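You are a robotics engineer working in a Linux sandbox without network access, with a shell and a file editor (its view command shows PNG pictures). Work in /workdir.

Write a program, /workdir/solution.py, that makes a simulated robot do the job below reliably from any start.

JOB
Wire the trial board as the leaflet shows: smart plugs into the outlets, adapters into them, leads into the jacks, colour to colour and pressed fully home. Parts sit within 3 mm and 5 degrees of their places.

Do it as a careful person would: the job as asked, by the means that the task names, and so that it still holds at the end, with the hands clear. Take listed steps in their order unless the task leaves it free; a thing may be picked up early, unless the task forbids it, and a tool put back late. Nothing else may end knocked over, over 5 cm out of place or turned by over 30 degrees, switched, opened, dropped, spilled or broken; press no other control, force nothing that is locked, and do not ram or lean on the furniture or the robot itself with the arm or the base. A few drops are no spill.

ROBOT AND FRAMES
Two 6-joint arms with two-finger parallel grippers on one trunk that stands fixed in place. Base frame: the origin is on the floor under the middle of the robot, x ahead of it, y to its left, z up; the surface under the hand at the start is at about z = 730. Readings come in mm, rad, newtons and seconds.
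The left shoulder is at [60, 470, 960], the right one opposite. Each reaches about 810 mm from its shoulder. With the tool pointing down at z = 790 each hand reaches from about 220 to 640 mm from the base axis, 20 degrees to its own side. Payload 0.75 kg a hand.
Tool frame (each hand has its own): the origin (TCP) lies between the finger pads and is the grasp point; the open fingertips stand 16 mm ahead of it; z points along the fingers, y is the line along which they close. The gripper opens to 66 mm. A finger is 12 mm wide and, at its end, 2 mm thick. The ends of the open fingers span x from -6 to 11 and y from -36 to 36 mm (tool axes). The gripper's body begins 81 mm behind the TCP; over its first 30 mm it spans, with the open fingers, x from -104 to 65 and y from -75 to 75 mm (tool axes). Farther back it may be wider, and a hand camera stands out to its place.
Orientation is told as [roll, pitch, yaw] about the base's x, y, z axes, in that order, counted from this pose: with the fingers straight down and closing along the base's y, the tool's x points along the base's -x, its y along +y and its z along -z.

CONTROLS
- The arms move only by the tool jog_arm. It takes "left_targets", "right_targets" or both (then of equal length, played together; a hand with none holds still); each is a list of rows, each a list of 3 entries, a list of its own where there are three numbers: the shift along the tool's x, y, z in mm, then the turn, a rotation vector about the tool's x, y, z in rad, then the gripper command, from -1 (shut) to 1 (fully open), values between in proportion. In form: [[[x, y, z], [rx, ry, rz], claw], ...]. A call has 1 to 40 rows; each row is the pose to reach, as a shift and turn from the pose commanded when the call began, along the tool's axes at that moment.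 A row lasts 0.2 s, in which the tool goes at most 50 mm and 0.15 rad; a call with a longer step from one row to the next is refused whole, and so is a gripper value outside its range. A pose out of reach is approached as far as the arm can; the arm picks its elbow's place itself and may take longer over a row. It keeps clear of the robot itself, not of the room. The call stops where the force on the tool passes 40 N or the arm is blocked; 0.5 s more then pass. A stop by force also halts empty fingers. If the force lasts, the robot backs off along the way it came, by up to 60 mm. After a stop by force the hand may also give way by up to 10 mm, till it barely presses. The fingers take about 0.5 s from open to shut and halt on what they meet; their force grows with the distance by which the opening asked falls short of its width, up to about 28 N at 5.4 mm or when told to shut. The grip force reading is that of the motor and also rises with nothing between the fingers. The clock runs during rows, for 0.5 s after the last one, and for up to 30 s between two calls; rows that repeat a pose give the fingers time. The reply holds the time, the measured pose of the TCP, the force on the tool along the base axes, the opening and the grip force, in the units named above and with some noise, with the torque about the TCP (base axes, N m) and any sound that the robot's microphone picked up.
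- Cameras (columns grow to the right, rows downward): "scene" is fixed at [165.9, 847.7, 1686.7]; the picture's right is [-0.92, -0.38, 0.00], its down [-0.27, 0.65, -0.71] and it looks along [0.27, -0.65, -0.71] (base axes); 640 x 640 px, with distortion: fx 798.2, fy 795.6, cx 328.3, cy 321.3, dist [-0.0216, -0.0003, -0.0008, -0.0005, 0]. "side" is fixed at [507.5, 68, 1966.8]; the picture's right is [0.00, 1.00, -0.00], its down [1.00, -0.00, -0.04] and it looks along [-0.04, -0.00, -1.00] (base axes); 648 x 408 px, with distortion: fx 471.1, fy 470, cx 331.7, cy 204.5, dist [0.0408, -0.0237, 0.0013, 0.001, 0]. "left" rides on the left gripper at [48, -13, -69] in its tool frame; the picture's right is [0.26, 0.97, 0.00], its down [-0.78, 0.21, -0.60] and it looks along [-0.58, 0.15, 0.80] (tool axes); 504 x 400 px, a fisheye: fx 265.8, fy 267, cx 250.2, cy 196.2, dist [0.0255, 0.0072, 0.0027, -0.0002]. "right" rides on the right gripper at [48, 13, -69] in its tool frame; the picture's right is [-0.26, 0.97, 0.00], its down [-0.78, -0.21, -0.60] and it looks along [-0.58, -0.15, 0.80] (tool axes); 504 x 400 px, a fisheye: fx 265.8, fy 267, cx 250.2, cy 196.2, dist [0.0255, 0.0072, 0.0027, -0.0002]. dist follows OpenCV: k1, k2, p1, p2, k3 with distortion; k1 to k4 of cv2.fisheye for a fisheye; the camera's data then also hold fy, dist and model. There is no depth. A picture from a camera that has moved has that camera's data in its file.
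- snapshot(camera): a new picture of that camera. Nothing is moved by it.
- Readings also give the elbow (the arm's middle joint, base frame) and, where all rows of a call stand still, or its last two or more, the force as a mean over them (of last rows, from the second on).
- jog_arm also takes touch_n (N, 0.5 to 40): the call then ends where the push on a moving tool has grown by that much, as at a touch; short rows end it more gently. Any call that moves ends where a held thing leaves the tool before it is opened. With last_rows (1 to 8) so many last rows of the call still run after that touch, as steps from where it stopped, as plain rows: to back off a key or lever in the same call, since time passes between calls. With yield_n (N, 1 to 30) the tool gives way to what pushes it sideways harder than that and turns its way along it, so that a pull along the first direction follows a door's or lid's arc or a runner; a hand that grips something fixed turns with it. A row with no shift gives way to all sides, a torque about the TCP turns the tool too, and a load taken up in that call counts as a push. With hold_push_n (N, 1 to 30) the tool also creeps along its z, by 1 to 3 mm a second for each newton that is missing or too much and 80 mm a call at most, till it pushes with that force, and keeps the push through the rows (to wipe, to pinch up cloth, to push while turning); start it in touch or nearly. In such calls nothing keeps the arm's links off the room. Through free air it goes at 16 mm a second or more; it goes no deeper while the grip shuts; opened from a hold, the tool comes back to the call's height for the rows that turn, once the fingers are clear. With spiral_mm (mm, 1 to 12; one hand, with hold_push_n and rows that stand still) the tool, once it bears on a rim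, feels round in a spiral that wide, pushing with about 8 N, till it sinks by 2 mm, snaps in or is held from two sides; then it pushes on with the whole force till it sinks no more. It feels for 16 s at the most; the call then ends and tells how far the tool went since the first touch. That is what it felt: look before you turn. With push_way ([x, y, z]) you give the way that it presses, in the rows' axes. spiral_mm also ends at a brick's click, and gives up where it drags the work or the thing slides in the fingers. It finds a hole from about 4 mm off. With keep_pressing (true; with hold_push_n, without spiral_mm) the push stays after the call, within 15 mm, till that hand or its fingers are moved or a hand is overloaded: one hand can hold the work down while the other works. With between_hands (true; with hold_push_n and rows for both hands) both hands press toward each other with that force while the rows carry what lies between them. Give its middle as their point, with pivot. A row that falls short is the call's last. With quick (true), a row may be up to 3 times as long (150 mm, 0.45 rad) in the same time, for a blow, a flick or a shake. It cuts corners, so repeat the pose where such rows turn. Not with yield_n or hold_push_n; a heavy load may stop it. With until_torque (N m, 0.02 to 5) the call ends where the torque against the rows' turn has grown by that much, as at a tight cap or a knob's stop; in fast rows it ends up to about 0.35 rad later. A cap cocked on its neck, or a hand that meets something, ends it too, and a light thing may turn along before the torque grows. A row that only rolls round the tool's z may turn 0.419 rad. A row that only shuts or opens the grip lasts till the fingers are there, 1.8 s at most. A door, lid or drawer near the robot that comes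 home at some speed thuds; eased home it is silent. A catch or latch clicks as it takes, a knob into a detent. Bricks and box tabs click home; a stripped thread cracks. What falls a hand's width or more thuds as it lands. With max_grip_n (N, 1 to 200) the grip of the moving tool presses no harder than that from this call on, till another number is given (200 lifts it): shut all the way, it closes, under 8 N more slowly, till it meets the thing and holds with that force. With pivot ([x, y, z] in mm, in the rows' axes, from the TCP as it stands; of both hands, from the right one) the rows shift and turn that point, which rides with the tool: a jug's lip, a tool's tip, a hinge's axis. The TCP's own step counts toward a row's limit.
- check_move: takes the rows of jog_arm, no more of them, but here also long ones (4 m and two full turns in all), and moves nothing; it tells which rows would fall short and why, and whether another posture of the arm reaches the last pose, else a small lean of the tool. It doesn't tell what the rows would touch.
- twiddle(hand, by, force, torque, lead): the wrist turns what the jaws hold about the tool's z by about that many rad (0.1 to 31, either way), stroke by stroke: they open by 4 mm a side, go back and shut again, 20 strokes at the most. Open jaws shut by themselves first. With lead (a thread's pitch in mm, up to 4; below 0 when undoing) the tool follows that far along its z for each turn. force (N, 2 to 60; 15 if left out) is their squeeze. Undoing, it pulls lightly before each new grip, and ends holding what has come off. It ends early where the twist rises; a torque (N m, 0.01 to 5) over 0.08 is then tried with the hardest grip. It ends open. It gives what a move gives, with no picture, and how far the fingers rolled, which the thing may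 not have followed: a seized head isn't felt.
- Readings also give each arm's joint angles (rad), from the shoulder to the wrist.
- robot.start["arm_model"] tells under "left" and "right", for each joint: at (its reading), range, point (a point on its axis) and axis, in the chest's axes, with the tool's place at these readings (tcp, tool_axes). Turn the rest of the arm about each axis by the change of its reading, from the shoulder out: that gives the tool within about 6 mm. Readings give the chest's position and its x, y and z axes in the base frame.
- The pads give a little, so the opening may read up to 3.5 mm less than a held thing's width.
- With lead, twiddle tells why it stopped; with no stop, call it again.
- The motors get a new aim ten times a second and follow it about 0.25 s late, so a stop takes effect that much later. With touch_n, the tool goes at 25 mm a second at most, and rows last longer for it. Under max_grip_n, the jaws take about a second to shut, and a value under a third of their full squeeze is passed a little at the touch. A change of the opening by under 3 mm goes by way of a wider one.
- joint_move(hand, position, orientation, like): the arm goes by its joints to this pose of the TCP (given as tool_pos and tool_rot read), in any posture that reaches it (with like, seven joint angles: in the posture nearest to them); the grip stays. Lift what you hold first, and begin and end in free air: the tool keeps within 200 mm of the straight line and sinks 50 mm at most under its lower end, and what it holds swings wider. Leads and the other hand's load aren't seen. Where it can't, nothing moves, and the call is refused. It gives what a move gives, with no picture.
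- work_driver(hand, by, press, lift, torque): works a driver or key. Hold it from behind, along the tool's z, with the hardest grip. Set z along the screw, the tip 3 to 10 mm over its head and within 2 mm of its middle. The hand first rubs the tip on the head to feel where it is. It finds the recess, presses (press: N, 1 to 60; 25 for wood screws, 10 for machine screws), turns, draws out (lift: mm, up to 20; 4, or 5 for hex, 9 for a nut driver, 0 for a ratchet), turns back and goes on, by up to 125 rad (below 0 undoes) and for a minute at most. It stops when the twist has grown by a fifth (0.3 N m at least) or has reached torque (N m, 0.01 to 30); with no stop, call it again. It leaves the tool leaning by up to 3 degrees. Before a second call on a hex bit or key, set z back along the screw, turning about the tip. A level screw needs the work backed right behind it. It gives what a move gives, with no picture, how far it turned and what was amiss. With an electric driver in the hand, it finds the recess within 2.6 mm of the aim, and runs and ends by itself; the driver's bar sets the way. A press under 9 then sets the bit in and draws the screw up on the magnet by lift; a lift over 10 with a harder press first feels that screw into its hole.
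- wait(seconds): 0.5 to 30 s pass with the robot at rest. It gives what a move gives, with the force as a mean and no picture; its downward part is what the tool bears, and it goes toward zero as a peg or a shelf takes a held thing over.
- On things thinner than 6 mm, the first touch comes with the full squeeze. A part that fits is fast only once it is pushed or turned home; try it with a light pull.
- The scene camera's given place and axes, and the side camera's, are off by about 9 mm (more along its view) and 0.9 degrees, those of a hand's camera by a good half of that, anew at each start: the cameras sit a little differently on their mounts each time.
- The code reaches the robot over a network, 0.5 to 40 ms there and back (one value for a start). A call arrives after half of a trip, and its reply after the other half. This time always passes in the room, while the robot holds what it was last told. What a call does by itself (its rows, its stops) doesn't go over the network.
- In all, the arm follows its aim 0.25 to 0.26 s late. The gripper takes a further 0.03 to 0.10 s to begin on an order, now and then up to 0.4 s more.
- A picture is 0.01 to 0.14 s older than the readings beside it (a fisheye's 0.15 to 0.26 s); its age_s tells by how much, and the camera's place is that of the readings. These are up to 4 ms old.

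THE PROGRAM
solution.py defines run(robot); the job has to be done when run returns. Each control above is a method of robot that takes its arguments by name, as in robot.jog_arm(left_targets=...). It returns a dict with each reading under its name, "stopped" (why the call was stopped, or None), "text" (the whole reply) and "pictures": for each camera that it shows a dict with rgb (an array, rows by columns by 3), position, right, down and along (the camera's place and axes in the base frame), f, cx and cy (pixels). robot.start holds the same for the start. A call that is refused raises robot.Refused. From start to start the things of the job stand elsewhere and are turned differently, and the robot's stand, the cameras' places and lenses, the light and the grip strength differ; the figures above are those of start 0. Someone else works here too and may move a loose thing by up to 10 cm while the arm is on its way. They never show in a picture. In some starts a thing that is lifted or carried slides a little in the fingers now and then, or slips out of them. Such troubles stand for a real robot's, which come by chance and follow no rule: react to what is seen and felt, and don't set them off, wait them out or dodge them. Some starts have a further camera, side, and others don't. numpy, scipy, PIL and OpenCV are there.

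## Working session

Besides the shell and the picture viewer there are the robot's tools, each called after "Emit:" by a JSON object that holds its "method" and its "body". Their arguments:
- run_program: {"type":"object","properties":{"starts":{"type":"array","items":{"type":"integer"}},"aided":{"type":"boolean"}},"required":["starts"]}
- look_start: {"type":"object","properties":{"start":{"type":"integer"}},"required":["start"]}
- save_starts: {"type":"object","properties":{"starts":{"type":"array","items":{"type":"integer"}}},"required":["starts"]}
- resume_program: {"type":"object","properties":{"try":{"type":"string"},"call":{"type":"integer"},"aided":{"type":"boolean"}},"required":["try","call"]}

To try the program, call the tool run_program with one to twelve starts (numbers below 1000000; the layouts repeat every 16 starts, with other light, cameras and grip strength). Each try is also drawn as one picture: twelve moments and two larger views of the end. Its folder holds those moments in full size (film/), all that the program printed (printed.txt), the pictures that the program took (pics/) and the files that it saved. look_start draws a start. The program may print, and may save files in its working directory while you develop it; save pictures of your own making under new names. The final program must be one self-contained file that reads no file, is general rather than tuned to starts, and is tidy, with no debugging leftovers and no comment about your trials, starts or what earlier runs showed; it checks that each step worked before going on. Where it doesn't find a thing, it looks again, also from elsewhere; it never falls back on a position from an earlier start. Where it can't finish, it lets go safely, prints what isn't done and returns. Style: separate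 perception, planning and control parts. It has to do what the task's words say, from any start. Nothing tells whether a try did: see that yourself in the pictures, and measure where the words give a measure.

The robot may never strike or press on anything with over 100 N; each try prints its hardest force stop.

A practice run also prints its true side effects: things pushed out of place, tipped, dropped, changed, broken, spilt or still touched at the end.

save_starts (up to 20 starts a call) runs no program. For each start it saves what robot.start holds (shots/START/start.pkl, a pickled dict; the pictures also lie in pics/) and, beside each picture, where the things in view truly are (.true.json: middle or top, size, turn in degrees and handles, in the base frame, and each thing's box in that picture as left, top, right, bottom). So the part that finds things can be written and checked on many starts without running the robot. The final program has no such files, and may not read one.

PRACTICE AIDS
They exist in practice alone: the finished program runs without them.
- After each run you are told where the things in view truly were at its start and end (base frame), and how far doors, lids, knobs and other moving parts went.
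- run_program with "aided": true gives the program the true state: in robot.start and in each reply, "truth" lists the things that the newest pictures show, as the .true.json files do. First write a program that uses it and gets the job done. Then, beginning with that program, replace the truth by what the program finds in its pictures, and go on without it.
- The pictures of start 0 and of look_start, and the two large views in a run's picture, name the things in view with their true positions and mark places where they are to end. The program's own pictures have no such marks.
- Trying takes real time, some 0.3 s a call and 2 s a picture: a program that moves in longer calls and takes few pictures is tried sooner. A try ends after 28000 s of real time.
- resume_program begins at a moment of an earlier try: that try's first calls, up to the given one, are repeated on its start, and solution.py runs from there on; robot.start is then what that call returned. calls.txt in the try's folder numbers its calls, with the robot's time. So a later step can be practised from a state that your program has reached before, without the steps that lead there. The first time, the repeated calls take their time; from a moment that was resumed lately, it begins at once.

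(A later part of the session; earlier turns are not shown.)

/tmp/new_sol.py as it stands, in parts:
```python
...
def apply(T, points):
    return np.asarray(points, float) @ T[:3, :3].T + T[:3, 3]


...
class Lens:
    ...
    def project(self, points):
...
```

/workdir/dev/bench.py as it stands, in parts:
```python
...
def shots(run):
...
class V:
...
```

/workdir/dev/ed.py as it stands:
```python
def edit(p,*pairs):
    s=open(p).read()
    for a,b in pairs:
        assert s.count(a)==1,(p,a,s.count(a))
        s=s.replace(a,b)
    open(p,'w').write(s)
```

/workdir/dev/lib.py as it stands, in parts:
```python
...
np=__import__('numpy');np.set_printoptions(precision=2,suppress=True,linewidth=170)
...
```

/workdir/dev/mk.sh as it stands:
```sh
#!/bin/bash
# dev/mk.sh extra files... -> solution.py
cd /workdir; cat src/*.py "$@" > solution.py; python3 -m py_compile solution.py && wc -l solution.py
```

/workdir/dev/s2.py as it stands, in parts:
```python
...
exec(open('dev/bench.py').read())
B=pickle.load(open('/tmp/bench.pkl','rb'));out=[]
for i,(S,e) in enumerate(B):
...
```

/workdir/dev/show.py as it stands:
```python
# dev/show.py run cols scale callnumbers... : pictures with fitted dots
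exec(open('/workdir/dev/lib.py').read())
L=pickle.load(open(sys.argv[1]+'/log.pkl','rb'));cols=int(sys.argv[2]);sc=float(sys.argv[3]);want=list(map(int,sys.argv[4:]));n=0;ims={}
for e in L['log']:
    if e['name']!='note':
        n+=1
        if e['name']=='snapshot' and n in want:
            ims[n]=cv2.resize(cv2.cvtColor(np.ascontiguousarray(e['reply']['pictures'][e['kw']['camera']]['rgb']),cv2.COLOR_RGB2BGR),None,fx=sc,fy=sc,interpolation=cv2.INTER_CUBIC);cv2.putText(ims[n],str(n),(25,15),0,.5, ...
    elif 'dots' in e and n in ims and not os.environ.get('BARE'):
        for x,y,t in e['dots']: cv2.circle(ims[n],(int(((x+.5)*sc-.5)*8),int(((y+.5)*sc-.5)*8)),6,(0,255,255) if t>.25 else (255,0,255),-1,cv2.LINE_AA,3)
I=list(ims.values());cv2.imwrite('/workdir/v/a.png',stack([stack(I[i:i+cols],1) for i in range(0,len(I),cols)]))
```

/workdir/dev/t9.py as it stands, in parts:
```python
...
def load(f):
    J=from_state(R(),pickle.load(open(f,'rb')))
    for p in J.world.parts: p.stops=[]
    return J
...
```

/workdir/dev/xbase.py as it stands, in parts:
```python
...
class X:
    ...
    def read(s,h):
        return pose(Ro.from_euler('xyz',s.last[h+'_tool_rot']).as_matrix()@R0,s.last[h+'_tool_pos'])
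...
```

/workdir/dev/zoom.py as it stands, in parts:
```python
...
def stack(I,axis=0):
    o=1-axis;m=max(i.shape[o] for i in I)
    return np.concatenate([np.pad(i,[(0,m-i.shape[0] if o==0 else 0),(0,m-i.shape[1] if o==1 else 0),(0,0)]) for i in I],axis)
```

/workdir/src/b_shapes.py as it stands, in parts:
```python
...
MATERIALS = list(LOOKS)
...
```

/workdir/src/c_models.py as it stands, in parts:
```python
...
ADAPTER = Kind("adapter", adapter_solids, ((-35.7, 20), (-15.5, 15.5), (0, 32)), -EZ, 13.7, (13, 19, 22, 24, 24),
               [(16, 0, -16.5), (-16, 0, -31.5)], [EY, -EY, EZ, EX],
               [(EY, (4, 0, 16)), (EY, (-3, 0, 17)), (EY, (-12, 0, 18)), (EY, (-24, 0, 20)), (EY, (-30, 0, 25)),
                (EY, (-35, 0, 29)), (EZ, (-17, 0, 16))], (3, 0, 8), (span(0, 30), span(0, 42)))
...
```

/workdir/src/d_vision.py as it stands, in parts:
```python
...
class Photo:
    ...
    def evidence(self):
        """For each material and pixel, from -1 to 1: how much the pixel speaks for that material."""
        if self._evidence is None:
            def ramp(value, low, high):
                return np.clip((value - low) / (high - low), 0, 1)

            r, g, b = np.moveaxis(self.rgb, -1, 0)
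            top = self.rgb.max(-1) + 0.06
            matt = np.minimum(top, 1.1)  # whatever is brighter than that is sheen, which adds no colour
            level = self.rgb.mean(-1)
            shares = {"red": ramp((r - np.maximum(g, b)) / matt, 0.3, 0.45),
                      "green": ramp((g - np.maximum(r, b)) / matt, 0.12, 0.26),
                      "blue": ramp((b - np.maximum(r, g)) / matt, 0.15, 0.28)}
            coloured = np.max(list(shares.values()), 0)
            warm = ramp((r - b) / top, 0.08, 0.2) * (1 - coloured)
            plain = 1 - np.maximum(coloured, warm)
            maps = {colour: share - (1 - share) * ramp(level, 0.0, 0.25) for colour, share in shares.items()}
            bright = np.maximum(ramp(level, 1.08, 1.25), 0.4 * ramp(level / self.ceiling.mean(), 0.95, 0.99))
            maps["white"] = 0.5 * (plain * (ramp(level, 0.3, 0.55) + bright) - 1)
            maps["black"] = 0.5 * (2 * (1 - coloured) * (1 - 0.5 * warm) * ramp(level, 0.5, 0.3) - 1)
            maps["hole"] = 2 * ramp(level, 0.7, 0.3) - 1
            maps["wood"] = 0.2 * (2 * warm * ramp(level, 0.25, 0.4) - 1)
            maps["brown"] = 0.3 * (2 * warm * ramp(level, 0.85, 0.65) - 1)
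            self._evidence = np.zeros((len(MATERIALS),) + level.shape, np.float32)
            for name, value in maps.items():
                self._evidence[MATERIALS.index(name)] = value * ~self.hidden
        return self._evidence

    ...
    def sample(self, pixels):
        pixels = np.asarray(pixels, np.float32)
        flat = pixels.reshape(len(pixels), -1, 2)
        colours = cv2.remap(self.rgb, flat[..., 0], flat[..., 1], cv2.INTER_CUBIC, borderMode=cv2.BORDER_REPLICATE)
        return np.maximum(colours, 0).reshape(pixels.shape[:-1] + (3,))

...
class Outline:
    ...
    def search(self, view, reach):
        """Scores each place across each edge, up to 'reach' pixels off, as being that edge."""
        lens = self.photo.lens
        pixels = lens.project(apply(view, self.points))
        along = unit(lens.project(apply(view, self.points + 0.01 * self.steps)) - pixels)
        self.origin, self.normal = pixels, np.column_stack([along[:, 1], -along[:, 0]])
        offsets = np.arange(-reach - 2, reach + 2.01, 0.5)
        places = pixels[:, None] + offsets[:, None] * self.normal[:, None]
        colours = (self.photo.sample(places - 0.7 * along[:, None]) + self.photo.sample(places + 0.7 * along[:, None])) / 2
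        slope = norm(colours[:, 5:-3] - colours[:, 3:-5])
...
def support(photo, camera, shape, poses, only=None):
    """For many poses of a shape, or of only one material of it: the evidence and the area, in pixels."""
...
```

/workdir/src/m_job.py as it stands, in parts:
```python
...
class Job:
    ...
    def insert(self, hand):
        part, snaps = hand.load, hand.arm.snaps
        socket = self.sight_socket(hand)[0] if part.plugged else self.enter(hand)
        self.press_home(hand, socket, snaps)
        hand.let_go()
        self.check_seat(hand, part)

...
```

```bash
cd /workdir; BARE=1 python3 dev/show.py runs/030_start241 3 1.0 8 10 15 37 39 43 2>&1 | tail -3; cat > /tmp/q.py <<'E'
exec(open('dev/bench.py').read())
S=shots('runs/030_start241')
for n in (8,10,15,37,39,43):
  if n in S and S[n]['notes']:
    e=S[n]['notes'][0];v=V(S[n],e);view=e['view']
    lab=np.array([(x,y,32.) for x in (-27,-24,2,4.5) for y in (-10,-5,0,5,10)]);blk=np.array([(x,y,32.) for x in (10,13,16) for y in (-9,-3,3,9)])
    print(n,e['q'],[np.median(v.photo.sample(v.photo.lens.project(apply(view,P))),0) for P in (lab,blk)],v.photo.ceiling,support(v.photo,v.camera,ADAPTER.shapes['red'],(e['camera']@view)[None],'red'))
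E
python3 /tmp/q.py
```

```text
8 0.8239291007696997 [array([1.28, 0.69, 0.69], dtype=float32), array([0.99, 0.99, 1.  ], dtype=float32)] [1.7  1.61 1.51] (array([2872.38]), array([5789.66]))
15 0.8157272195444444 [array([0.9 , 0.51, 0.51], dtype=float32), array([0.88, 0.88, 0.89], dtype=float32)] [1.75 1.67 1.56] (array([-5885.67]), array([13215.47]))
37 0.787510460752468 [array([1.53, 0.99, 0.99], dtype=float32), array([1.01, 1.01, 1.03], dtype=float32)] [1.71 1.64 1.54] (array([3403.08]), array([6022.35]))
39 0.8483886611364642 [array([1.52, 0.98, 0.99], dtype=float32), array([0.94, 0.94, 0.95], dtype=float32)] [1.74 1.65 1.55] (array([6399.78]), array([8779.56]))
43 0.8659531678303405 [array([1.28, 0.61, 0.59], dtype=float32), array([0.58, 0.58, 0.58], dtype=float32)] [1.83 1.75 1.65] (array([5482.08]), array([12893.87]))
```

View /workdir/v/a.png

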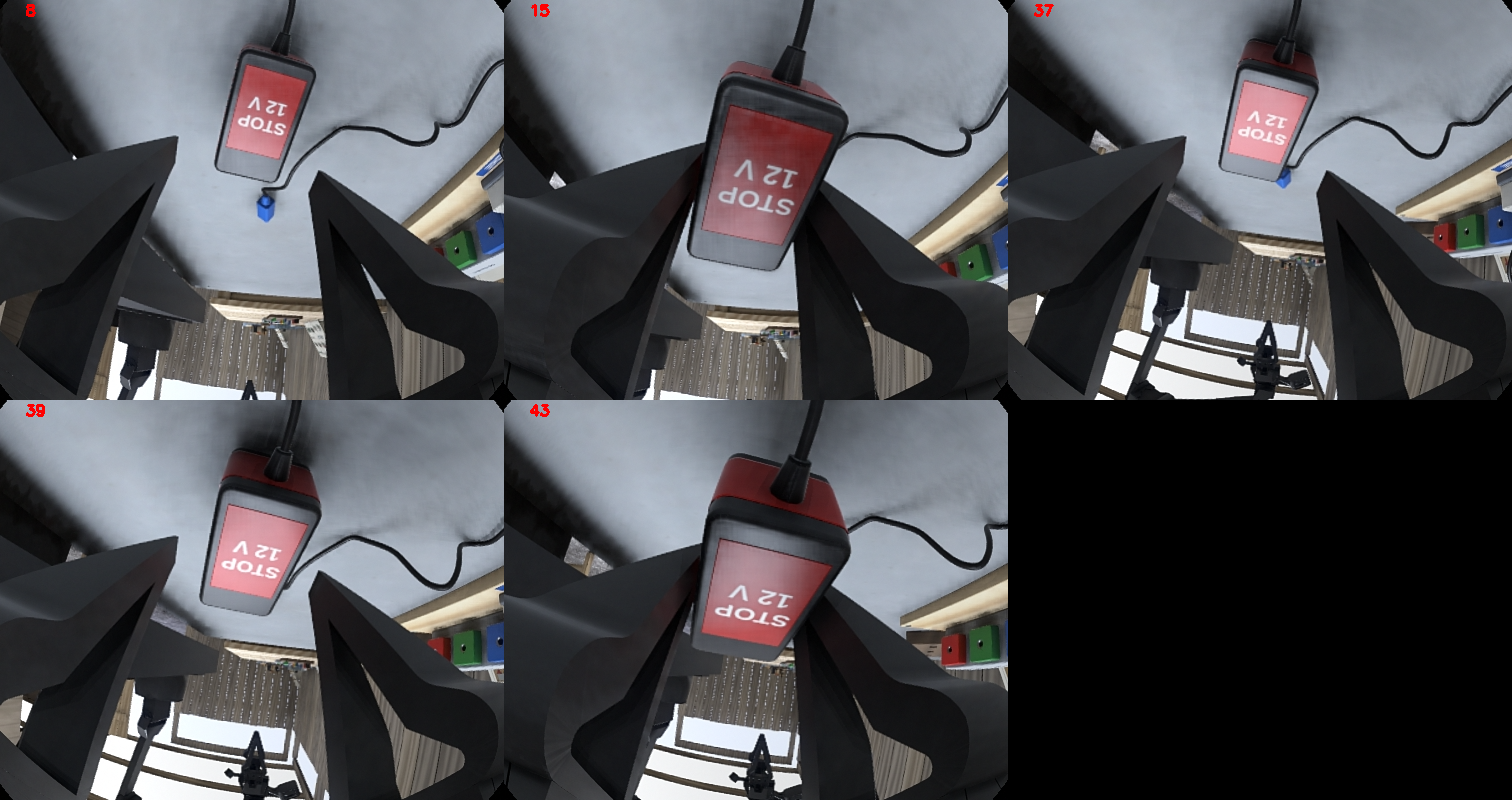

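```bash
cd /workdir; python3 - <<'E'
import sys;sys.path.insert(0,'dev')
from ed import edit
edit('src/d_vision.py',
('''            shares = {"red": ramp((r - np.maximum(g, b)) / matt, 0.3, 0.45),''',
 '''            shares = {"red": ramp((r - g - np.abs(g - b)) / matt, 0.17, 0.32),'''))
E
cat > /tmp/q.py <<'E'
exec(open('dev/bench.py').read())
S=shots('runs/030_start241')
for n in (8,15,37,39,43):
    e=S[n]['notes'][0];v=V(S[n],e);view=e['view']
    print(n,support(v.photo,v.camera,ADAPTER.shapes['red'],(e['camera']@view)[None],'red'))
B=pickle.load(open('/tmp/bench.pkl','rb'));I=[];cnt=0
for S,e in B:
    v=V(S,e);r,g,b=np.moveaxis(v.photo.rgb,-1,0);top=v.photo.rgb.max(-1)+.06
    old=(((r-np.maximum(g,b))/top>.39)&~v.photo.hidden).astype(np.uint8);new=(v.photo.evidence()[MATERIALS.index('red')]>.2).astype(np.uint8)
    extra=new&(cv2.dilate(old,np.ones((7,7)))==0)
    c,l,st,ce=cv2.connectedComponentsWithStats(cv2.dilate(extra,np.ones((5,5))))
    for k in range(1,c):
        a=(extra[l==k]).sum()
        if a>=20:
            x,y=np.clip(ce[k],(50,50),(454,350)).astype(int);im=S['pic']['rgb'].copy();im[(l==k)&(cv2.erode((l==k).astype(np.uint8),np.ones((3,3)))==0)]=(255,255,0)
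            im=cv2.cvtColor(np.ascontiguousarray(im[y-50:y+50,x-50:x+50]),cv2.COLOR_RGB2BGR);cv2.putText(im,f"{S['run'][-3:]}:{S['n']} {a}",(2,10),0,.33,(0,255,255),1);I.append(im)
print(len(I),len(B));I=I[::max(1,len(I)//96)][:96]
cv2.imwrite('v/a.png',stack([stack(I[i:i+12],1) for i in range(0,len(I),12)]))
E
timeout 500 python3 /tmp/q.py 2>&1 | tail
```

```text
8 (array([3613.95]), array([5789.66]))
15 (array([6234.25]), array([13215.47]))
37 (array([5113.88]), array([6022.35]))
39 (array([7799.41]), array([8779.56]))
43 (array([10369.01]), array([12893.87]))
321 582
```

View /workdir/v/a.png

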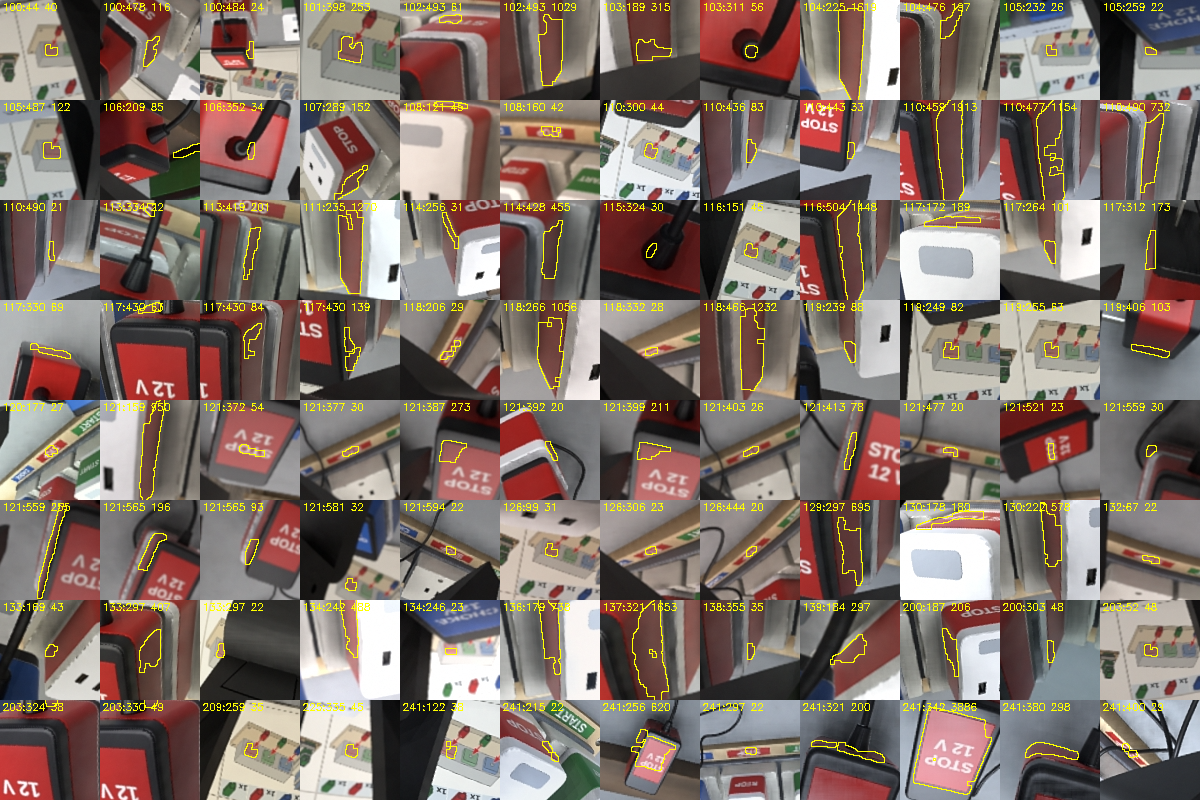

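```bash
cd /workdir; python3 - <<'E'
import sys;sys.path.insert(0,'dev')
from ed import edit
edit('src/d_vision.py',
('''        """Scores each place across each edge, up to 'reach' pixels off, as being that edge."""''',
 '''        """Scores each place across each edge, up to 'reach' pixels off, as being that edge, allowing for sheen and shadow."""'''))
E
cp -r src bak/src_031; dev/mk.sh; cp solution.py bak/final_031.py; grep -n "open(\|pickle\|truth\|import " solution.py; awk 'length>135' solution.py | wc -l
```

```text
2380 solution.py
8:from functools import lru_cache
10:import numpy as np
11:import cv2
12:from scipy.spatial import ConvexHull
13:from scipy.spatial.transform import Rotation
1421:    def in_the_open(self, part):
2068:               lambda: part.sure and (world.in_the_open(part) or len(part.sight_lines) > 2))
2069:        if not world.in_the_open(part):
2072:            if fellow is not part and fellow.merit and not world.in_the_open(fellow):
0
```

Emit:
{"method": "run_program", "body": {"starts": [152,153,154,155,156,157,158,159,160,161,162,163]}}

```text
start 152: the program ran to its end; ended at 711 s after 440 calls; force stops 0; side effects: none; picture: runs/031_start152/film.png
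truly, at the start (base frame, mm): green smart plug middle [386.0, -395.0, 762.0], turned -113.0 degrees; red smart plug middle [359.0, -460.0, 762.0], turned -113.0 degrees; blue smart plug middle [413.0, -331.0, 762.0], turned -113.0 degrees; green adapter middle [748.0, 368.0, 760.0], turned -96.0 degrees; red adapter middle [738.0, 283.0, 760.0], turned -96.0 degrees; blue adapter middle [729.0, 199.0, 760.0], turned -96.0 degrees; green barrel plug middle [466.0, 399.0, 736.0], turned -96.0 degrees; red barrel plug middle [457.0, 315.0, 736.0], turned -96.0 degrees; blue barrel plug middle [447.0, 230.0, 736.0], turned -96.0 degrees; blue adapter lead middle [581.0, 215.0, 735.0]; red adapter lead middle [590.0, 299.0, 735.0]; green adapter lead middle [600.0, 384.0, 735.0]; smart plug holder middle [391.0, -397.0, 740.0], turned -113.0 degrees
truly, at the end (base frame, mm): green smart plug middle [500.0, 95.0, 781.0], turned -90.0 degrees; red smart plug middle [500.0, 30.0, 781.0], turned -90.0 degrees; blue smart plug middle [500.0, -35.0, 781.0], turned -90.0 degrees; green adapter middle [492.0, 95.0, 816.0], turned -90.0 degrees; red adapter middle [492.0, 30.0, 816.0], turned -90.0 degrees; blue adapter middle [491.0, -35.0, 816.0], turned -90.0 degrees; green barrel plug middle [486.0, -144.0, 772.0], turned 90.0 degrees; red barrel plug middle [486.0, -194.0, 772.0], turned 90.0 degrees; blue barrel plug middle [486.0, -94.0, 772.0], turned 89.0 degrees; smart plug holder middle [391.0, -397.0, 740.0], turned -113.0 degrees; red adapter lead middle [427.0, -88.0, 771.0]; blue adapter lead middle [422.0, -56.0, 756.0]
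Done: all nine plugs are seated.

start 153: the program ran to its end; ended at 738 s after 467 calls; force stops 1, the hardest at 40 N; side effects: none; picture: runs/031_start153/film.png
truly, at the start (base frame, mm): green smart plug middle [446.0, -362.0, 762.0], turned -59.0 degrees; red smart plug middle [482.0, -422.0, 762.0], turned -59.0 degrees; blue smart plug middle [410.0, -302.0, 762.0], turned -59.0 degrees; green adapter middle [647.0, 259.0, 760.0], turned -94.0 degrees; red adapter middle [641.0, 175.0, 760.0], turned -94.0 degrees; blue adapter middle [636.0, 90.0, 760.0], turned -94.0 degrees; green barrel plug middle [364.0, 278.0, 736.0], turned -94.0 degrees; red barrel plug middle [359.0, 193.0, 736.0], turned -94.0 degrees; blue barrel plug middle [353.0, 108.0, 736.0], turned -94.0 degrees; smart plug holder middle [450.0, -359.0, 740.0], turned -59.0 degrees; leaflet middle [739.0, -187.0, 863.0], turned -85.0 degrees
truly, at the end (base frame, mm): green smart plug middle [500.0, 95.0, 781.0], turned -90.0 degrees; red smart plug middle [500.0, 30.0, 781.0], turned -90.0 degrees; blue smart plug middle [500.0, -35.0, 781.0], turned -90.0 degrees; green adapter middle [492.0, 95.0, 816.0], turned -90.0 degrees; red adapter middle [492.0, 30.0, 816.0], turned -90.0 degrees; blue adapter middle [492.0, -35.0, 816.0], turned -90.0 degrees; green barrel plug middle [486.0, -144.0, 772.0], turned 90.0 degrees; red barrel plug middle [486.0, -194.0, 772.0], turned 90.0 degrees; blue barrel plug middle [486.0, -94.0, 772.0], turned 90.0 degrees; smart plug holder middle [450.0, -360.0, 740.0], turned -60.0 degrees; red adapter lead middle [413.0, -88.0, 764.0]; blue adapter lead middle [406.0, -57.0, 755.0]; green adapter lead middle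 [426.0, -33.0, 774.0]
stopped in row 7 (left hand): the force on the tool passed its limit at 40 N (the readings are from after the stop); the commanded pose is now the measured one
Done: all nine plugs are seated.

start 154: the program ran to its end; ended at 664 s after 417 calls; force stops 0; side effects: none; picture: runs/031_start154/film.png
truly, at the start (base frame, mm): green smart plug middle [549.0, -341.0, 762.0], turned -127.0 degrees; red smart plug middle [507.0, -397.0, 762.0], turned -127.0 degrees; blue smart plug middle [592.0, -285.0, 762.0], turned -127.0 degrees; green adapter middle [596.0, 350.0, 760.0], turned -72.0 degrees; red adapter middle [622.0, 269.0, 760.0], turned -72.0 degrees; blue adapter middle [648.0, 188.0, 760.0], turned -72.0 degrees; green barrel plug middle [326.0, 264.0, 736.0], turned -72.0 degrees; red barrel plug middle [352.0, 183.0, 736.0], turned -72.0 degrees; blue barrel plug middle [378.0, 102.0, 736.0], turned -72.0 degrees; blue adapter lead middle [502.0, 166.0, 735.0]; red adapter lead middle [480.0, 223.0, 735.0]; green adapter lead middle [454.0, 304.0, 735.0]; smart plug holder middle [553.0, -344.0, 740.0], turned -127.0 degrees; adapter holder middle [634.0, 273.0, 740.0], turned -72.0 degrees
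truly, at the end (base frame, mm): green smart plug middle [500.0, 95.0, 781.0], turned -90.0 degrees; red smart plug middle [500.0, 30.0, 781.0], turned -90.0 degrees; blue smart plug middle [500.0, -35.0, 781.0], turned -90.0 degrees; green adapter middle [492.0, 95.0, 816.0], turned -90.0 degrees; red adapter middle [492.0, 30.0, 816.0], turned -90.0 degrees; blue adapter middle [492.0, -35.0, 816.0], turned -90.0 degrees; green barrel plug middle [486.0, -143.0, 771.0], turned -89.0 degrees; red barrel plug middle [486.0, -194.0, 772.0], turned -90.0 degrees; blue barrel plug middle [486.0, -94.0, 772.0], turned 90.0 degrees; smart plug holder middle [553.0, -344.0, 740.0], turned -127.0 degrees; adapter holder middle [634.0, 273.0, 740.0], turned -72.0 degrees; red adapter lead middle [431.0, -78.0, 768.0]; blue adapter lead middle [407.0, -68.0, 764.0]
Done: all nine plugs are seated.

start 155: the program ran to its end; ended at 747 s after 463 calls; force stops 0; side effects: none; picture: runs/031_start155/film.png
truly, at the start (base frame, mm): green smart plug middle [640.0, -360.0, 762.0], turned -73.0 degrees; red smart plug middle [660.0, -427.0, 762.0], turned -73.0 degrees; blue smart plug middle [620.0, -293.0, 762.0], turned -73.0 degrees; green adapter middle [614.0, 403.0, 760.0], turned -75.0 degrees; red adapter middle [636.0, 321.0, 760.0], turned -75.0 degrees; blue adapter middle [659.0, 239.0, 760.0], turned -75.0 degrees; green barrel plug middle [341.0, 328.0, 736.0], turned -75.0 degrees; red barrel plug middle [363.0, 246.0, 736.0], turned -75.0 degrees; blue barrel plug middle [386.0, 164.0, 736.0], turned -75.0 degrees; blue adapter lead middle [515.0, 199.0, 735.0]; red adapter lead middle [493.0, 281.0, 735.0]; green adapter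 lead middle [470.0, 363.0, 735.0]; adapter holder middle [648.0, 324.0, 740.0], turned -75.0 degrees
truly, at the end (base frame, mm): green smart plug middle [500.0, 95.0, 781.0], turned -90.0 degrees; red smart plug middle [500.0, 30.0, 781.0], turned -90.0 degrees; blue smart plug middle [500.0, -35.0, 781.0], turned -90.0 degrees; green adapter middle [492.0, 95.0, 816.0], turned -90.0 degrees; red adapter middle [492.0, 30.0, 816.0], turned -90.0 degrees; blue adapter middle [492.0, -35.0, 816.0], turned -90.0 degrees; green barrel plug middle [486.0, -144.0, 772.0], turned 90.0 degrees; red barrel plug middle [486.0, -194.0, 772.0], turned 90.0 degrees; blue barrel plug middle [486.0, -94.0, 772.0], turned 89.0 degrees; smart plug holder middle [645.0, -359.0, 740.0], turned -73.0 degrees; adapter holder middle [648.0, 325.0, 740.0], turned -75.0 degrees; red adapter lead middle [430.0, -88.0, 772.0]; blue adapter lead middle [414.0, -52.0, 764.0]
Done: all nine plugs are seated.

start 156: the program ran to its end; ended at 682 s after 437 calls; force stops 0; side effects: none; picture: runs/031_start156/film.png
truly, at the start (base frame, mm): green smart plug middle [386.0, -303.0, 762.0], turned -54.0 degrees; red smart plug middle [427.0, -359.0, 762.0], turned -54.0 degrees; blue smart plug middle [344.0, -247.0, 762.0], turned -54.0 degrees; green adapter middle [587.0, 359.0, 760.0], turned -84.0 degrees; red adapter middle [595.0, 274.0, 760.0], turned -84.0 degrees; blue adapter middle [603.0, 190.0, 760.0], turned -84.0 degrees; green barrel plug middle [305.0, 331.0, 736.0], turned -84.0 degrees; red barrel plug middle [313.0, 247.0, 736.0], turned -84.0 degrees; blue barrel plug middle [322.0, 162.0, 736.0], turned -84.0 degrees; smart plug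 holder middle [390.0, -300.0, 740.0], turned -54.0 degrees; blue adapter lead middle [455.0, 175.0, 735.0]
truly, at the end (base frame, mm): green smart plug middle [500.0, 95.0, 781.0], turned -90.0 degrees; red smart plug middle [500.0, 30.0, 781.0], turned -90.0 degrees; blue smart plug middle [500.0, -35.0, 781.0], turned -90.0 degrees; green adapter middle [492.0, 95.0, 816.0], turned -90.0 degrees; red adapter middle [492.0, 30.0, 816.0], turned -90.0 degrees; blue adapter middle [492.0, -35.0, 816.0], turned -90.0 degrees; green barrel plug middle [485.0, -144.0, 771.0], turned 90.0 degrees; red barrel plug middle [486.0, -194.0, 772.0], turned 90.0 degrees; blue barrel plug middle [486.0, -94.0, 772.0], turned 90.0 degrees; smart plug holder middle [390.0, -300.0, 740.0], turned -54.0 degrees; adapter holder middle [608.0, 276.0, 740.0], turned -84.0 degrees; red adapter lead middle [429.0, -87.0, 770.0]; blue adapter lead middle [420.0, -57.0, 757.0]
Done: all nine plugs are seated.

start 157: the program ran to its end; ended at 717 s after 443 calls; force stops 1, the hardest at 40 N; side effects: none; picture: runs/031_start157/film.png
truly, at the start (base frame, mm): green smart plug middle [470.0, -373.0, 762.0], turned -97.0 degrees; red smart plug middle [462.0, -443.0, 762.0], turned -97.0 degrees; blue smart plug middle [479.0, -304.0, 762.0], turned -97.0 degrees; green adapter middle [675.0, 436.0, 760.0], turned -84.0 degrees; red adapter middle [684.0, 351.0, 760.0], turned -84.0 degrees; blue adapter middle [693.0, 267.0, 760.0], turned -84.0 degrees; green barrel plug middle [393.0, 405.0, 736.0], turned -84.0 degrees; red barrel plug middle [402.0, 321.0, 736.0], turned -84.0 degrees; blue barrel plug middle [411.0, 236.0, 736.0], turned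 -84.0 degrees; smart plug holder middle [475.0, -374.0, 740.0], turned -97.0 degrees; blue adapter lead middle [545.0, 250.0, 735.0]
truly, at the end (base frame, mm): green smart plug middle [500.0, 95.0, 781.0], turned -90.0 degrees; red smart plug middle [500.0, 30.0, 781.0], turned -90.0 degrees; blue smart plug middle [500.0, -35.0, 781.0], turned -90.0 degrees; green adapter middle [492.0, 95.0, 816.0], turned -90.0 degrees; red adapter middle [492.0, 30.0, 816.0], turned -90.0 degrees; blue adapter middle [492.0, -35.0, 816.0], turned -90.0 degrees; green barrel plug middle [485.0, -144.0, 771.0], turned -91.0 degrees; red barrel plug middle [486.0, -194.0, 773.0], turned 88.0 degrees; blue barrel plug middle [486.0, -94.0, 772.0], turned 89.0 degrees; smart plug holder middle [475.0, -374.0, 740.0], turned -97.0 degrees; red adapter lead middle [425.0, -85.0, 769.0]; adapter holder middle [696.0, 353.0, 740.0], turned -84.0 degrees; blue adapter lead middle [424.0, -54.0, 757.0]
stopped in row 5 (left hand): the force on the tool passed its limit at 40 N (the readings are from after the stop); the commanded pose is now the measured one
the red barrel plug has moved
the red barrel plug has moved
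Done: all nine plugs are seated.

start 158: the program ran to its end; ended at 761 s after 466 calls; force stops 0; side effects: none; picture: runs/031_start158/film.png
truly, at the start (base frame, mm): green smart plug middle [559.0, -352.0, 762.0], turned -123.0 degrees; red smart plug middle [521.0, -411.0, 762.0], turned -123.0 degrees; blue smart plug middle [597.0, -294.0, 762.0], turned -123.0 degrees; green adapter middle [644.0, 384.0, 760.0], turned -95.0 degrees; red adapter middle [638.0, 299.0, 760.0], turned -95.0 degrees; blue adapter middle [631.0, 215.0, 760.0], turned -95.0 degrees; green barrel plug middle [362.0, 406.0, 736.0], turned -95.0 degrees; red barrel plug middle [355.0, 322.0, 736.0], turned -95.0 degrees; blue barrel plug middle [348.0, 237.0, 736.0], turned -95.0 degrees
truly, at the end (base frame, mm): green smart plug middle [500.0, 95.0, 781.0], turned -90.0 degrees; red smart plug middle [500.0, 30.0, 781.0], turned -90.0 degrees; blue smart plug middle [500.0, -35.0, 781.0], turned -90.0 degrees; green adapter middle [492.0, 95.0, 816.0], turned -90.0 degrees; red adapter middle [492.0, 30.0, 816.0], turned -90.0 degrees; blue adapter middle [492.0, -35.0, 816.0], turned -90.0 degrees; green barrel plug middle [486.0, -144.0, 772.0], turned 90.0 degrees; red barrel plug middle [486.0, -194.0, 772.0], turned 90.0 degrees; blue barrel plug middle [486.0, -94.0, 772.0], turned 90.0 degrees; smart plug holder middle [563.0, -355.0, 740.0], turned -123.0 degrees; red adapter lead middle [427.0, -88.0, 770.0]; adapter holder middle [650.0, 298.0, 740.0], turned -95.0 degrees; blue adapter lead middle [417.0, -57.0, 758.0]
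Done: all nine plugs are seated.

start 159: the program ran to its end; ended at 744 s after 473 calls; force stops 1, the hardest at 40 N; side effects: none; picture: runs/031_start159/film.png
truly, at the start (base frame, mm): green smart plug middle [393.0, -275.0, 762.0], turned -64.0 degrees; red smart plug middle [423.0, -338.0, 762.0], turned -64.0 degrees; blue smart plug middle [363.0, -212.0, 762.0], turned -64.0 degrees; green adapter middle [705.0, 369.0, 760.0], turned -94.0 degrees; red adapter middle [699.0, 284.0, 760.0], turned -94.0 degrees; blue adapter middle [693.0, 199.0, 760.0], turned -94.0 degrees; green barrel plug middle [422.0, 388.0, 736.0], turned -94.0 degrees; red barrel plug middle [416.0, 304.0, 736.0], turned -94.0 degrees; blue barrel plug middle [410.0, 219.0, 736.0], turned -94.0 degrees; blue adapter lead middle [544.0, 209.0, 735.0]; red adapter lead middle [550.0, 294.0, 735.0]; smart plug holder middle [397.0, -273.0, 740.0], turned -64.0 degrees; green adapter lead middle [556.0, 379.0, 735.0]
truly, at the end (base frame, mm): green smart plug middle [500.0, 95.0, 781.0], turned -90.0 degrees; red smart plug middle [500.0, 30.0, 781.0], turned -90.0 degrees; blue smart plug middle [500.0, -35.0, 781.0], turned -90.0 degrees; green adapter middle [492.0, 95.0, 816.0], turned -90.0 degrees; red adapter middle [492.0, 30.0, 816.0], turned -90.0 degrees; blue adapter middle [492.0, -34.0, 816.0], turned -90.0 degrees; green barrel plug middle [486.0, -144.0, 772.0], turned 90.0 degrees; red barrel plug middle [486.0, -194.0, 772.0], turned 89.0 degrees; blue barrel plug middle [486.0, -94.0, 772.0], turned 90.0 degrees; smart plug holder middle [397.0, -273.0, 740.0], turned -65.0 degrees; red adapter lead middle [428.0, -86.0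, 769.0]; blue adapter lead middle [421.0, -56.0, 757.0]
stopped in row 4 (left hand): the force on the tool passed its limit at 40 N (the readings are from after the stop); the commanded pose is now the measured one
stopped in row 3 (right hand): the held thing left the tool; the commanded pose is now the measured one
Done: all nine plugs are seated.

start 160: the program ran to its end; ended at 734 s after 476 calls; force stops 2, the hardest at 40 N; side effects: none; picture: runs/031_start160/film.png
truly, at the start (base frame, mm): green smart plug middle [631.0, -290.0, 762.0], turned -107.0 degrees; red smart plug middle [611.0, -357.0, 762.0], turned -107.0 degrees; blue smart plug middle [651.0, -223.0, 762.0], turned -107.0 degrees; green adapter middle [656.0, 321.0, 760.0], turned -102.0 degrees; red adapter middle [637.0, 238.0, 760.0], turned -102.0 degrees; blue adapter middle [619.0, 155.0, 760.0], turned -102.0 degrees; green barrel plug middle [379.0, 382.0, 736.0], turned -102.0 degrees; red barrel plug middle [361.0, 299.0, 736.0], turned -102.0 degrees; blue barrel plug middle [343.0, 216.0, 736.0], turned -102.0 degrees; blue adapter lead middle [474.0, 187.0, 735.0]; red adapter lead middle [492.0, 270.0, 735.0]; green adapter lead middle [510.0, 353.0, 735.0]; adapter holder middle [650.0, 236.0, 740.0], turned -102.0 degrees
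truly, at the end (base frame, mm): green smart plug middle [500.0, 95.0, 781.0], turned -90.0 degrees; red smart plug middle [500.0, 30.0, 781.0], turned -90.0 degrees; blue smart plug middle [500.0, -35.0, 781.0], turned -90.0 degrees; green adapter middle [492.0, 95.0, 816.0], turned -90.0 degrees; red adapter middle [492.0, 30.0, 816.0], turned -90.0 degrees; blue adapter middle [492.0, -35.0, 816.0], turned -90.0 degrees; green barrel plug middle [486.0, -144.0, 772.0], turned 90.0 degrees; red barrel plug middle [486.0, -194.0, 772.0], turned 90.0 degrees; blue barrel plug middle [486.0, -94.0, 772.0], turned 90.0 degrees; red adapter lead middle [427.0, -89.0, 772.0]; smart plug holder middle [636.0, -291.0, 740.0], turned -107.0 degrees; adapter holder middle [650.0, 236.0, 740.0], turned -102.0 degrees; blue adapter lead middle [420.0, -58.0, 757.0]
stopped in row 5 (left hand): the force on the tool passed its limit at 40 N (the readings are from after the stop); the commanded pose is now the measured one
stopped in row 4 (left hand): the force on the tool passed its limit at 40 N (the readings are from after the stop); the commanded pose is now the measured one
Done: all nine plugs are seated.

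start 161: the program ran to its end; ended at 950 s after 577 calls; force stops 1, the hardest at 40 N; side effects: none; picture: runs/031_start161/film.png
truly, at the start (base frame, mm): green smart plug middle [597.0, -281.0, 762.0], turned -59.0 degrees; red smart plug middle [634.0, -341.0, 762.0], turned -59.0 degrees; blue smart plug middle [561.0, -221.0, 762.0], turned -59.0 degrees; green adapter middle [660.0, 411.0, 760.0], turned -90.0 degrees; red adapter middle [660.0, 326.0, 760.0], turned -90.0 degrees; blue adapter middle [660.0, 241.0, 760.0], turned -90.0 degrees; green barrel plug middle [377.0, 412.0, 736.0], turned -90.0 degrees; red barrel plug middle [377.0, 327.0, 736.0], turned -90.0 degrees; blue barrel plug middle [376.0, 242.0, 736.0], turned -90.0 degrees; blue adapter lead middle [531.0, 288.0, 736.0]; red adapter lead middle [510.0, 327.0, 736.0]; green adapter lead middle [512.0, 411.0, 735.0]; adapter holder middle [673.0, 326.0, 740.0], turned -90.0 degrees; smart plug holder middle [601.0, -279.0, 740.0], turned -59.0 degrees
truly, at the end (base frame, mm): green smart plug middle [499.0, 195.0, 781.0], turned -90.0 degrees; red smart plug middle [499.0, 130.0, 781.0], turned -90.0 degrees; blue smart plug middle [500.0, 65.0, 781.0], turned -90.0 degrees; green adapter middle [491.0, 195.0, 816.0], turned -90.0 degrees; red adapter middle [491.0, 130.0, 816.0], turned -90.0 degrees; blue adapter middle [492.0, 65.0, 816.0], turned -90.0 degrees; green barrel plug middle [486.0, -44.0, 772.0], turned 89.0 degrees; red barrel plug middle [486.0, -94.0, 772.0], turned 90.0 degrees; blue barrel plug middle [486.0, 6.0, 771.0], turned 13.0 degrees; smart plug holder middle [601.0, -278.0, 740.0], turned -59.0 degrees; adapter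 holder middle [660.0, 330.0, 740.0], turned -94.0 degrees; green adapter lead middle [420.0, 74.0, 762.0]; blue adapter lead middle [422.0, 49.0, 759.0]
stopped in row 13 (right hand): the held thing left the tool; the commanded pose is now the measured one
stopped in row 8 (right hand): the held thing left the tool; the commanded pose is now the measured one
the fingers did not close on the red smart plug
the fingers did not close on the red smart plug
the fingers did not close on the red smart plug
the fingers did not close on the red smart plug
stopped in row 4 (right hand): the force on the tool passed its limit at 40 N (the readings are from after the stop); the commanded pose is now the measured one
Done: all nine plugs are seated.

start 162: the program ran to its end; ended at 627 s after 398 calls; force stops 0; side effects: none; picture: runs/031_start162/film.png
truly, at the start (base frame, mm): green smart plug middle [565.0, -417.0, 762.0], turned -83.0 degrees; red smart plug middle [573.0, -486.0, 762.0], turned -83.0 degrees; blue smart plug middle [557.0, -347.0, 762.0], turned -83.0 degrees; green adapter middle [669.0, 281.0, 760.0], turned -92.0 degrees; red adapter middle [665.0, 196.0, 760.0], turned -92.0 degrees; blue adapter middle [662.0, 111.0, 760.0], turned -92.0 degrees; green barrel plug middle [386.0, 293.0, 736.0], turned -92.0 degrees; red barrel plug middle [382.0, 208.0, 736.0], turned -92.0 degrees; blue barrel plug middle [379.0, 123.0, 736.0], turned -92.0 degrees
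truly, at the end (base frame, mm): green smart plug middle [500.0, 95.0, 781.0], turned -90.0 degrees; red smart plug middle [500.0, 30.0, 781.0], turned -90.0 degrees; blue smart plug middle [500.0, -35.0, 781.0], turned -90.0 degrees; green adapter middle [492.0, 95.0, 816.0], turned -90.0 degrees; red adapter middle [492.0, 30.0, 816.0], turned -90.0 degrees; blue adapter middle [492.0, -35.0, 816.0], turned -90.0 degrees; green barrel plug middle [486.0, -144.0, 771.0], turned 89.0 degrees; red barrel plug middle [486.0, -194.0, 772.0], turned 90.0 degrees; blue barrel plug middle [486.0, -94.0, 772.0], turned 33.0 degrees; smart plug holder middle [570.0, -416.0, 740.0], turned -83.0 degrees; red adapter lead middle [430.0, -88.0, 770.0]; blue adapter lead middle [409.0, -44.0, 756.0]
Done: all nine plugs are seated.

start 163: the program ran to its end; ended at 746 s after 467 calls; force stops 0; side effects: none; picture: runs/031_start163/film.png
truly, at the start (base frame, mm): green smart plug middle [532.0, -394.0, 762.0], turned -87.0 degrees; red smart plug middle [536.0, -463.0, 762.0], turned -87.0 degrees; blue smart plug middle [528.0, -324.0, 762.0], turned -87.0 degrees; green adapter middle [703.0, 450.0, 760.0], turned -70.0 degrees; red adapter middle [731.0, 370.0, 760.0], turned -70.0 degrees; blue adapter middle [760.0, 290.0, 760.0], turned -70.0 degrees; green barrel plug middle [436.0, 355.0, 736.0], turned -70.0 degrees; red barrel plug middle [464.0, 275.0, 736.0], turned -70.0 degrees; blue barrel plug middle [493.0, 195.0, 736.0], turned -70.0 degrees; blue adapter lead middle [620.0, 240.0, 735.0]; red adapter lead middle [591.0, 320.0, 735.0]
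truly, at the end (base frame, mm): green smart plug middle [500.0, 95.0, 781.0], turned -90.0 degrees; red smart plug middle [500.0, 30.0, 781.0], turned -90.0 degrees; blue smart plug middle [500.0, -35.0, 781.0], turned -90.0 degrees; green adapter middle [492.0, 95.0, 816.0], turned -90.0 degrees; red adapter middle [492.0, 30.0, 816.0], turned -90.0 degrees; blue adapter middle [492.0, -35.0, 816.0], turned -90.0 degrees; green barrel plug middle [486.0, -144.0, 772.0], turned -90.0 degrees; red barrel plug middle [486.0, -194.0, 772.0], turned 90.0 degrees; blue barrel plug middle [486.0, -94.0, 772.0], turned 90.0 degrees; smart plug holder middle [537.0, -393.0, 740.0], turned -87.0 degrees; red adapter lead middle [429.0, -88.0, 769.0]; blue adapter lead middle [421.0, -59.0, 757.0]
Done: all nine plugs are seated.
```

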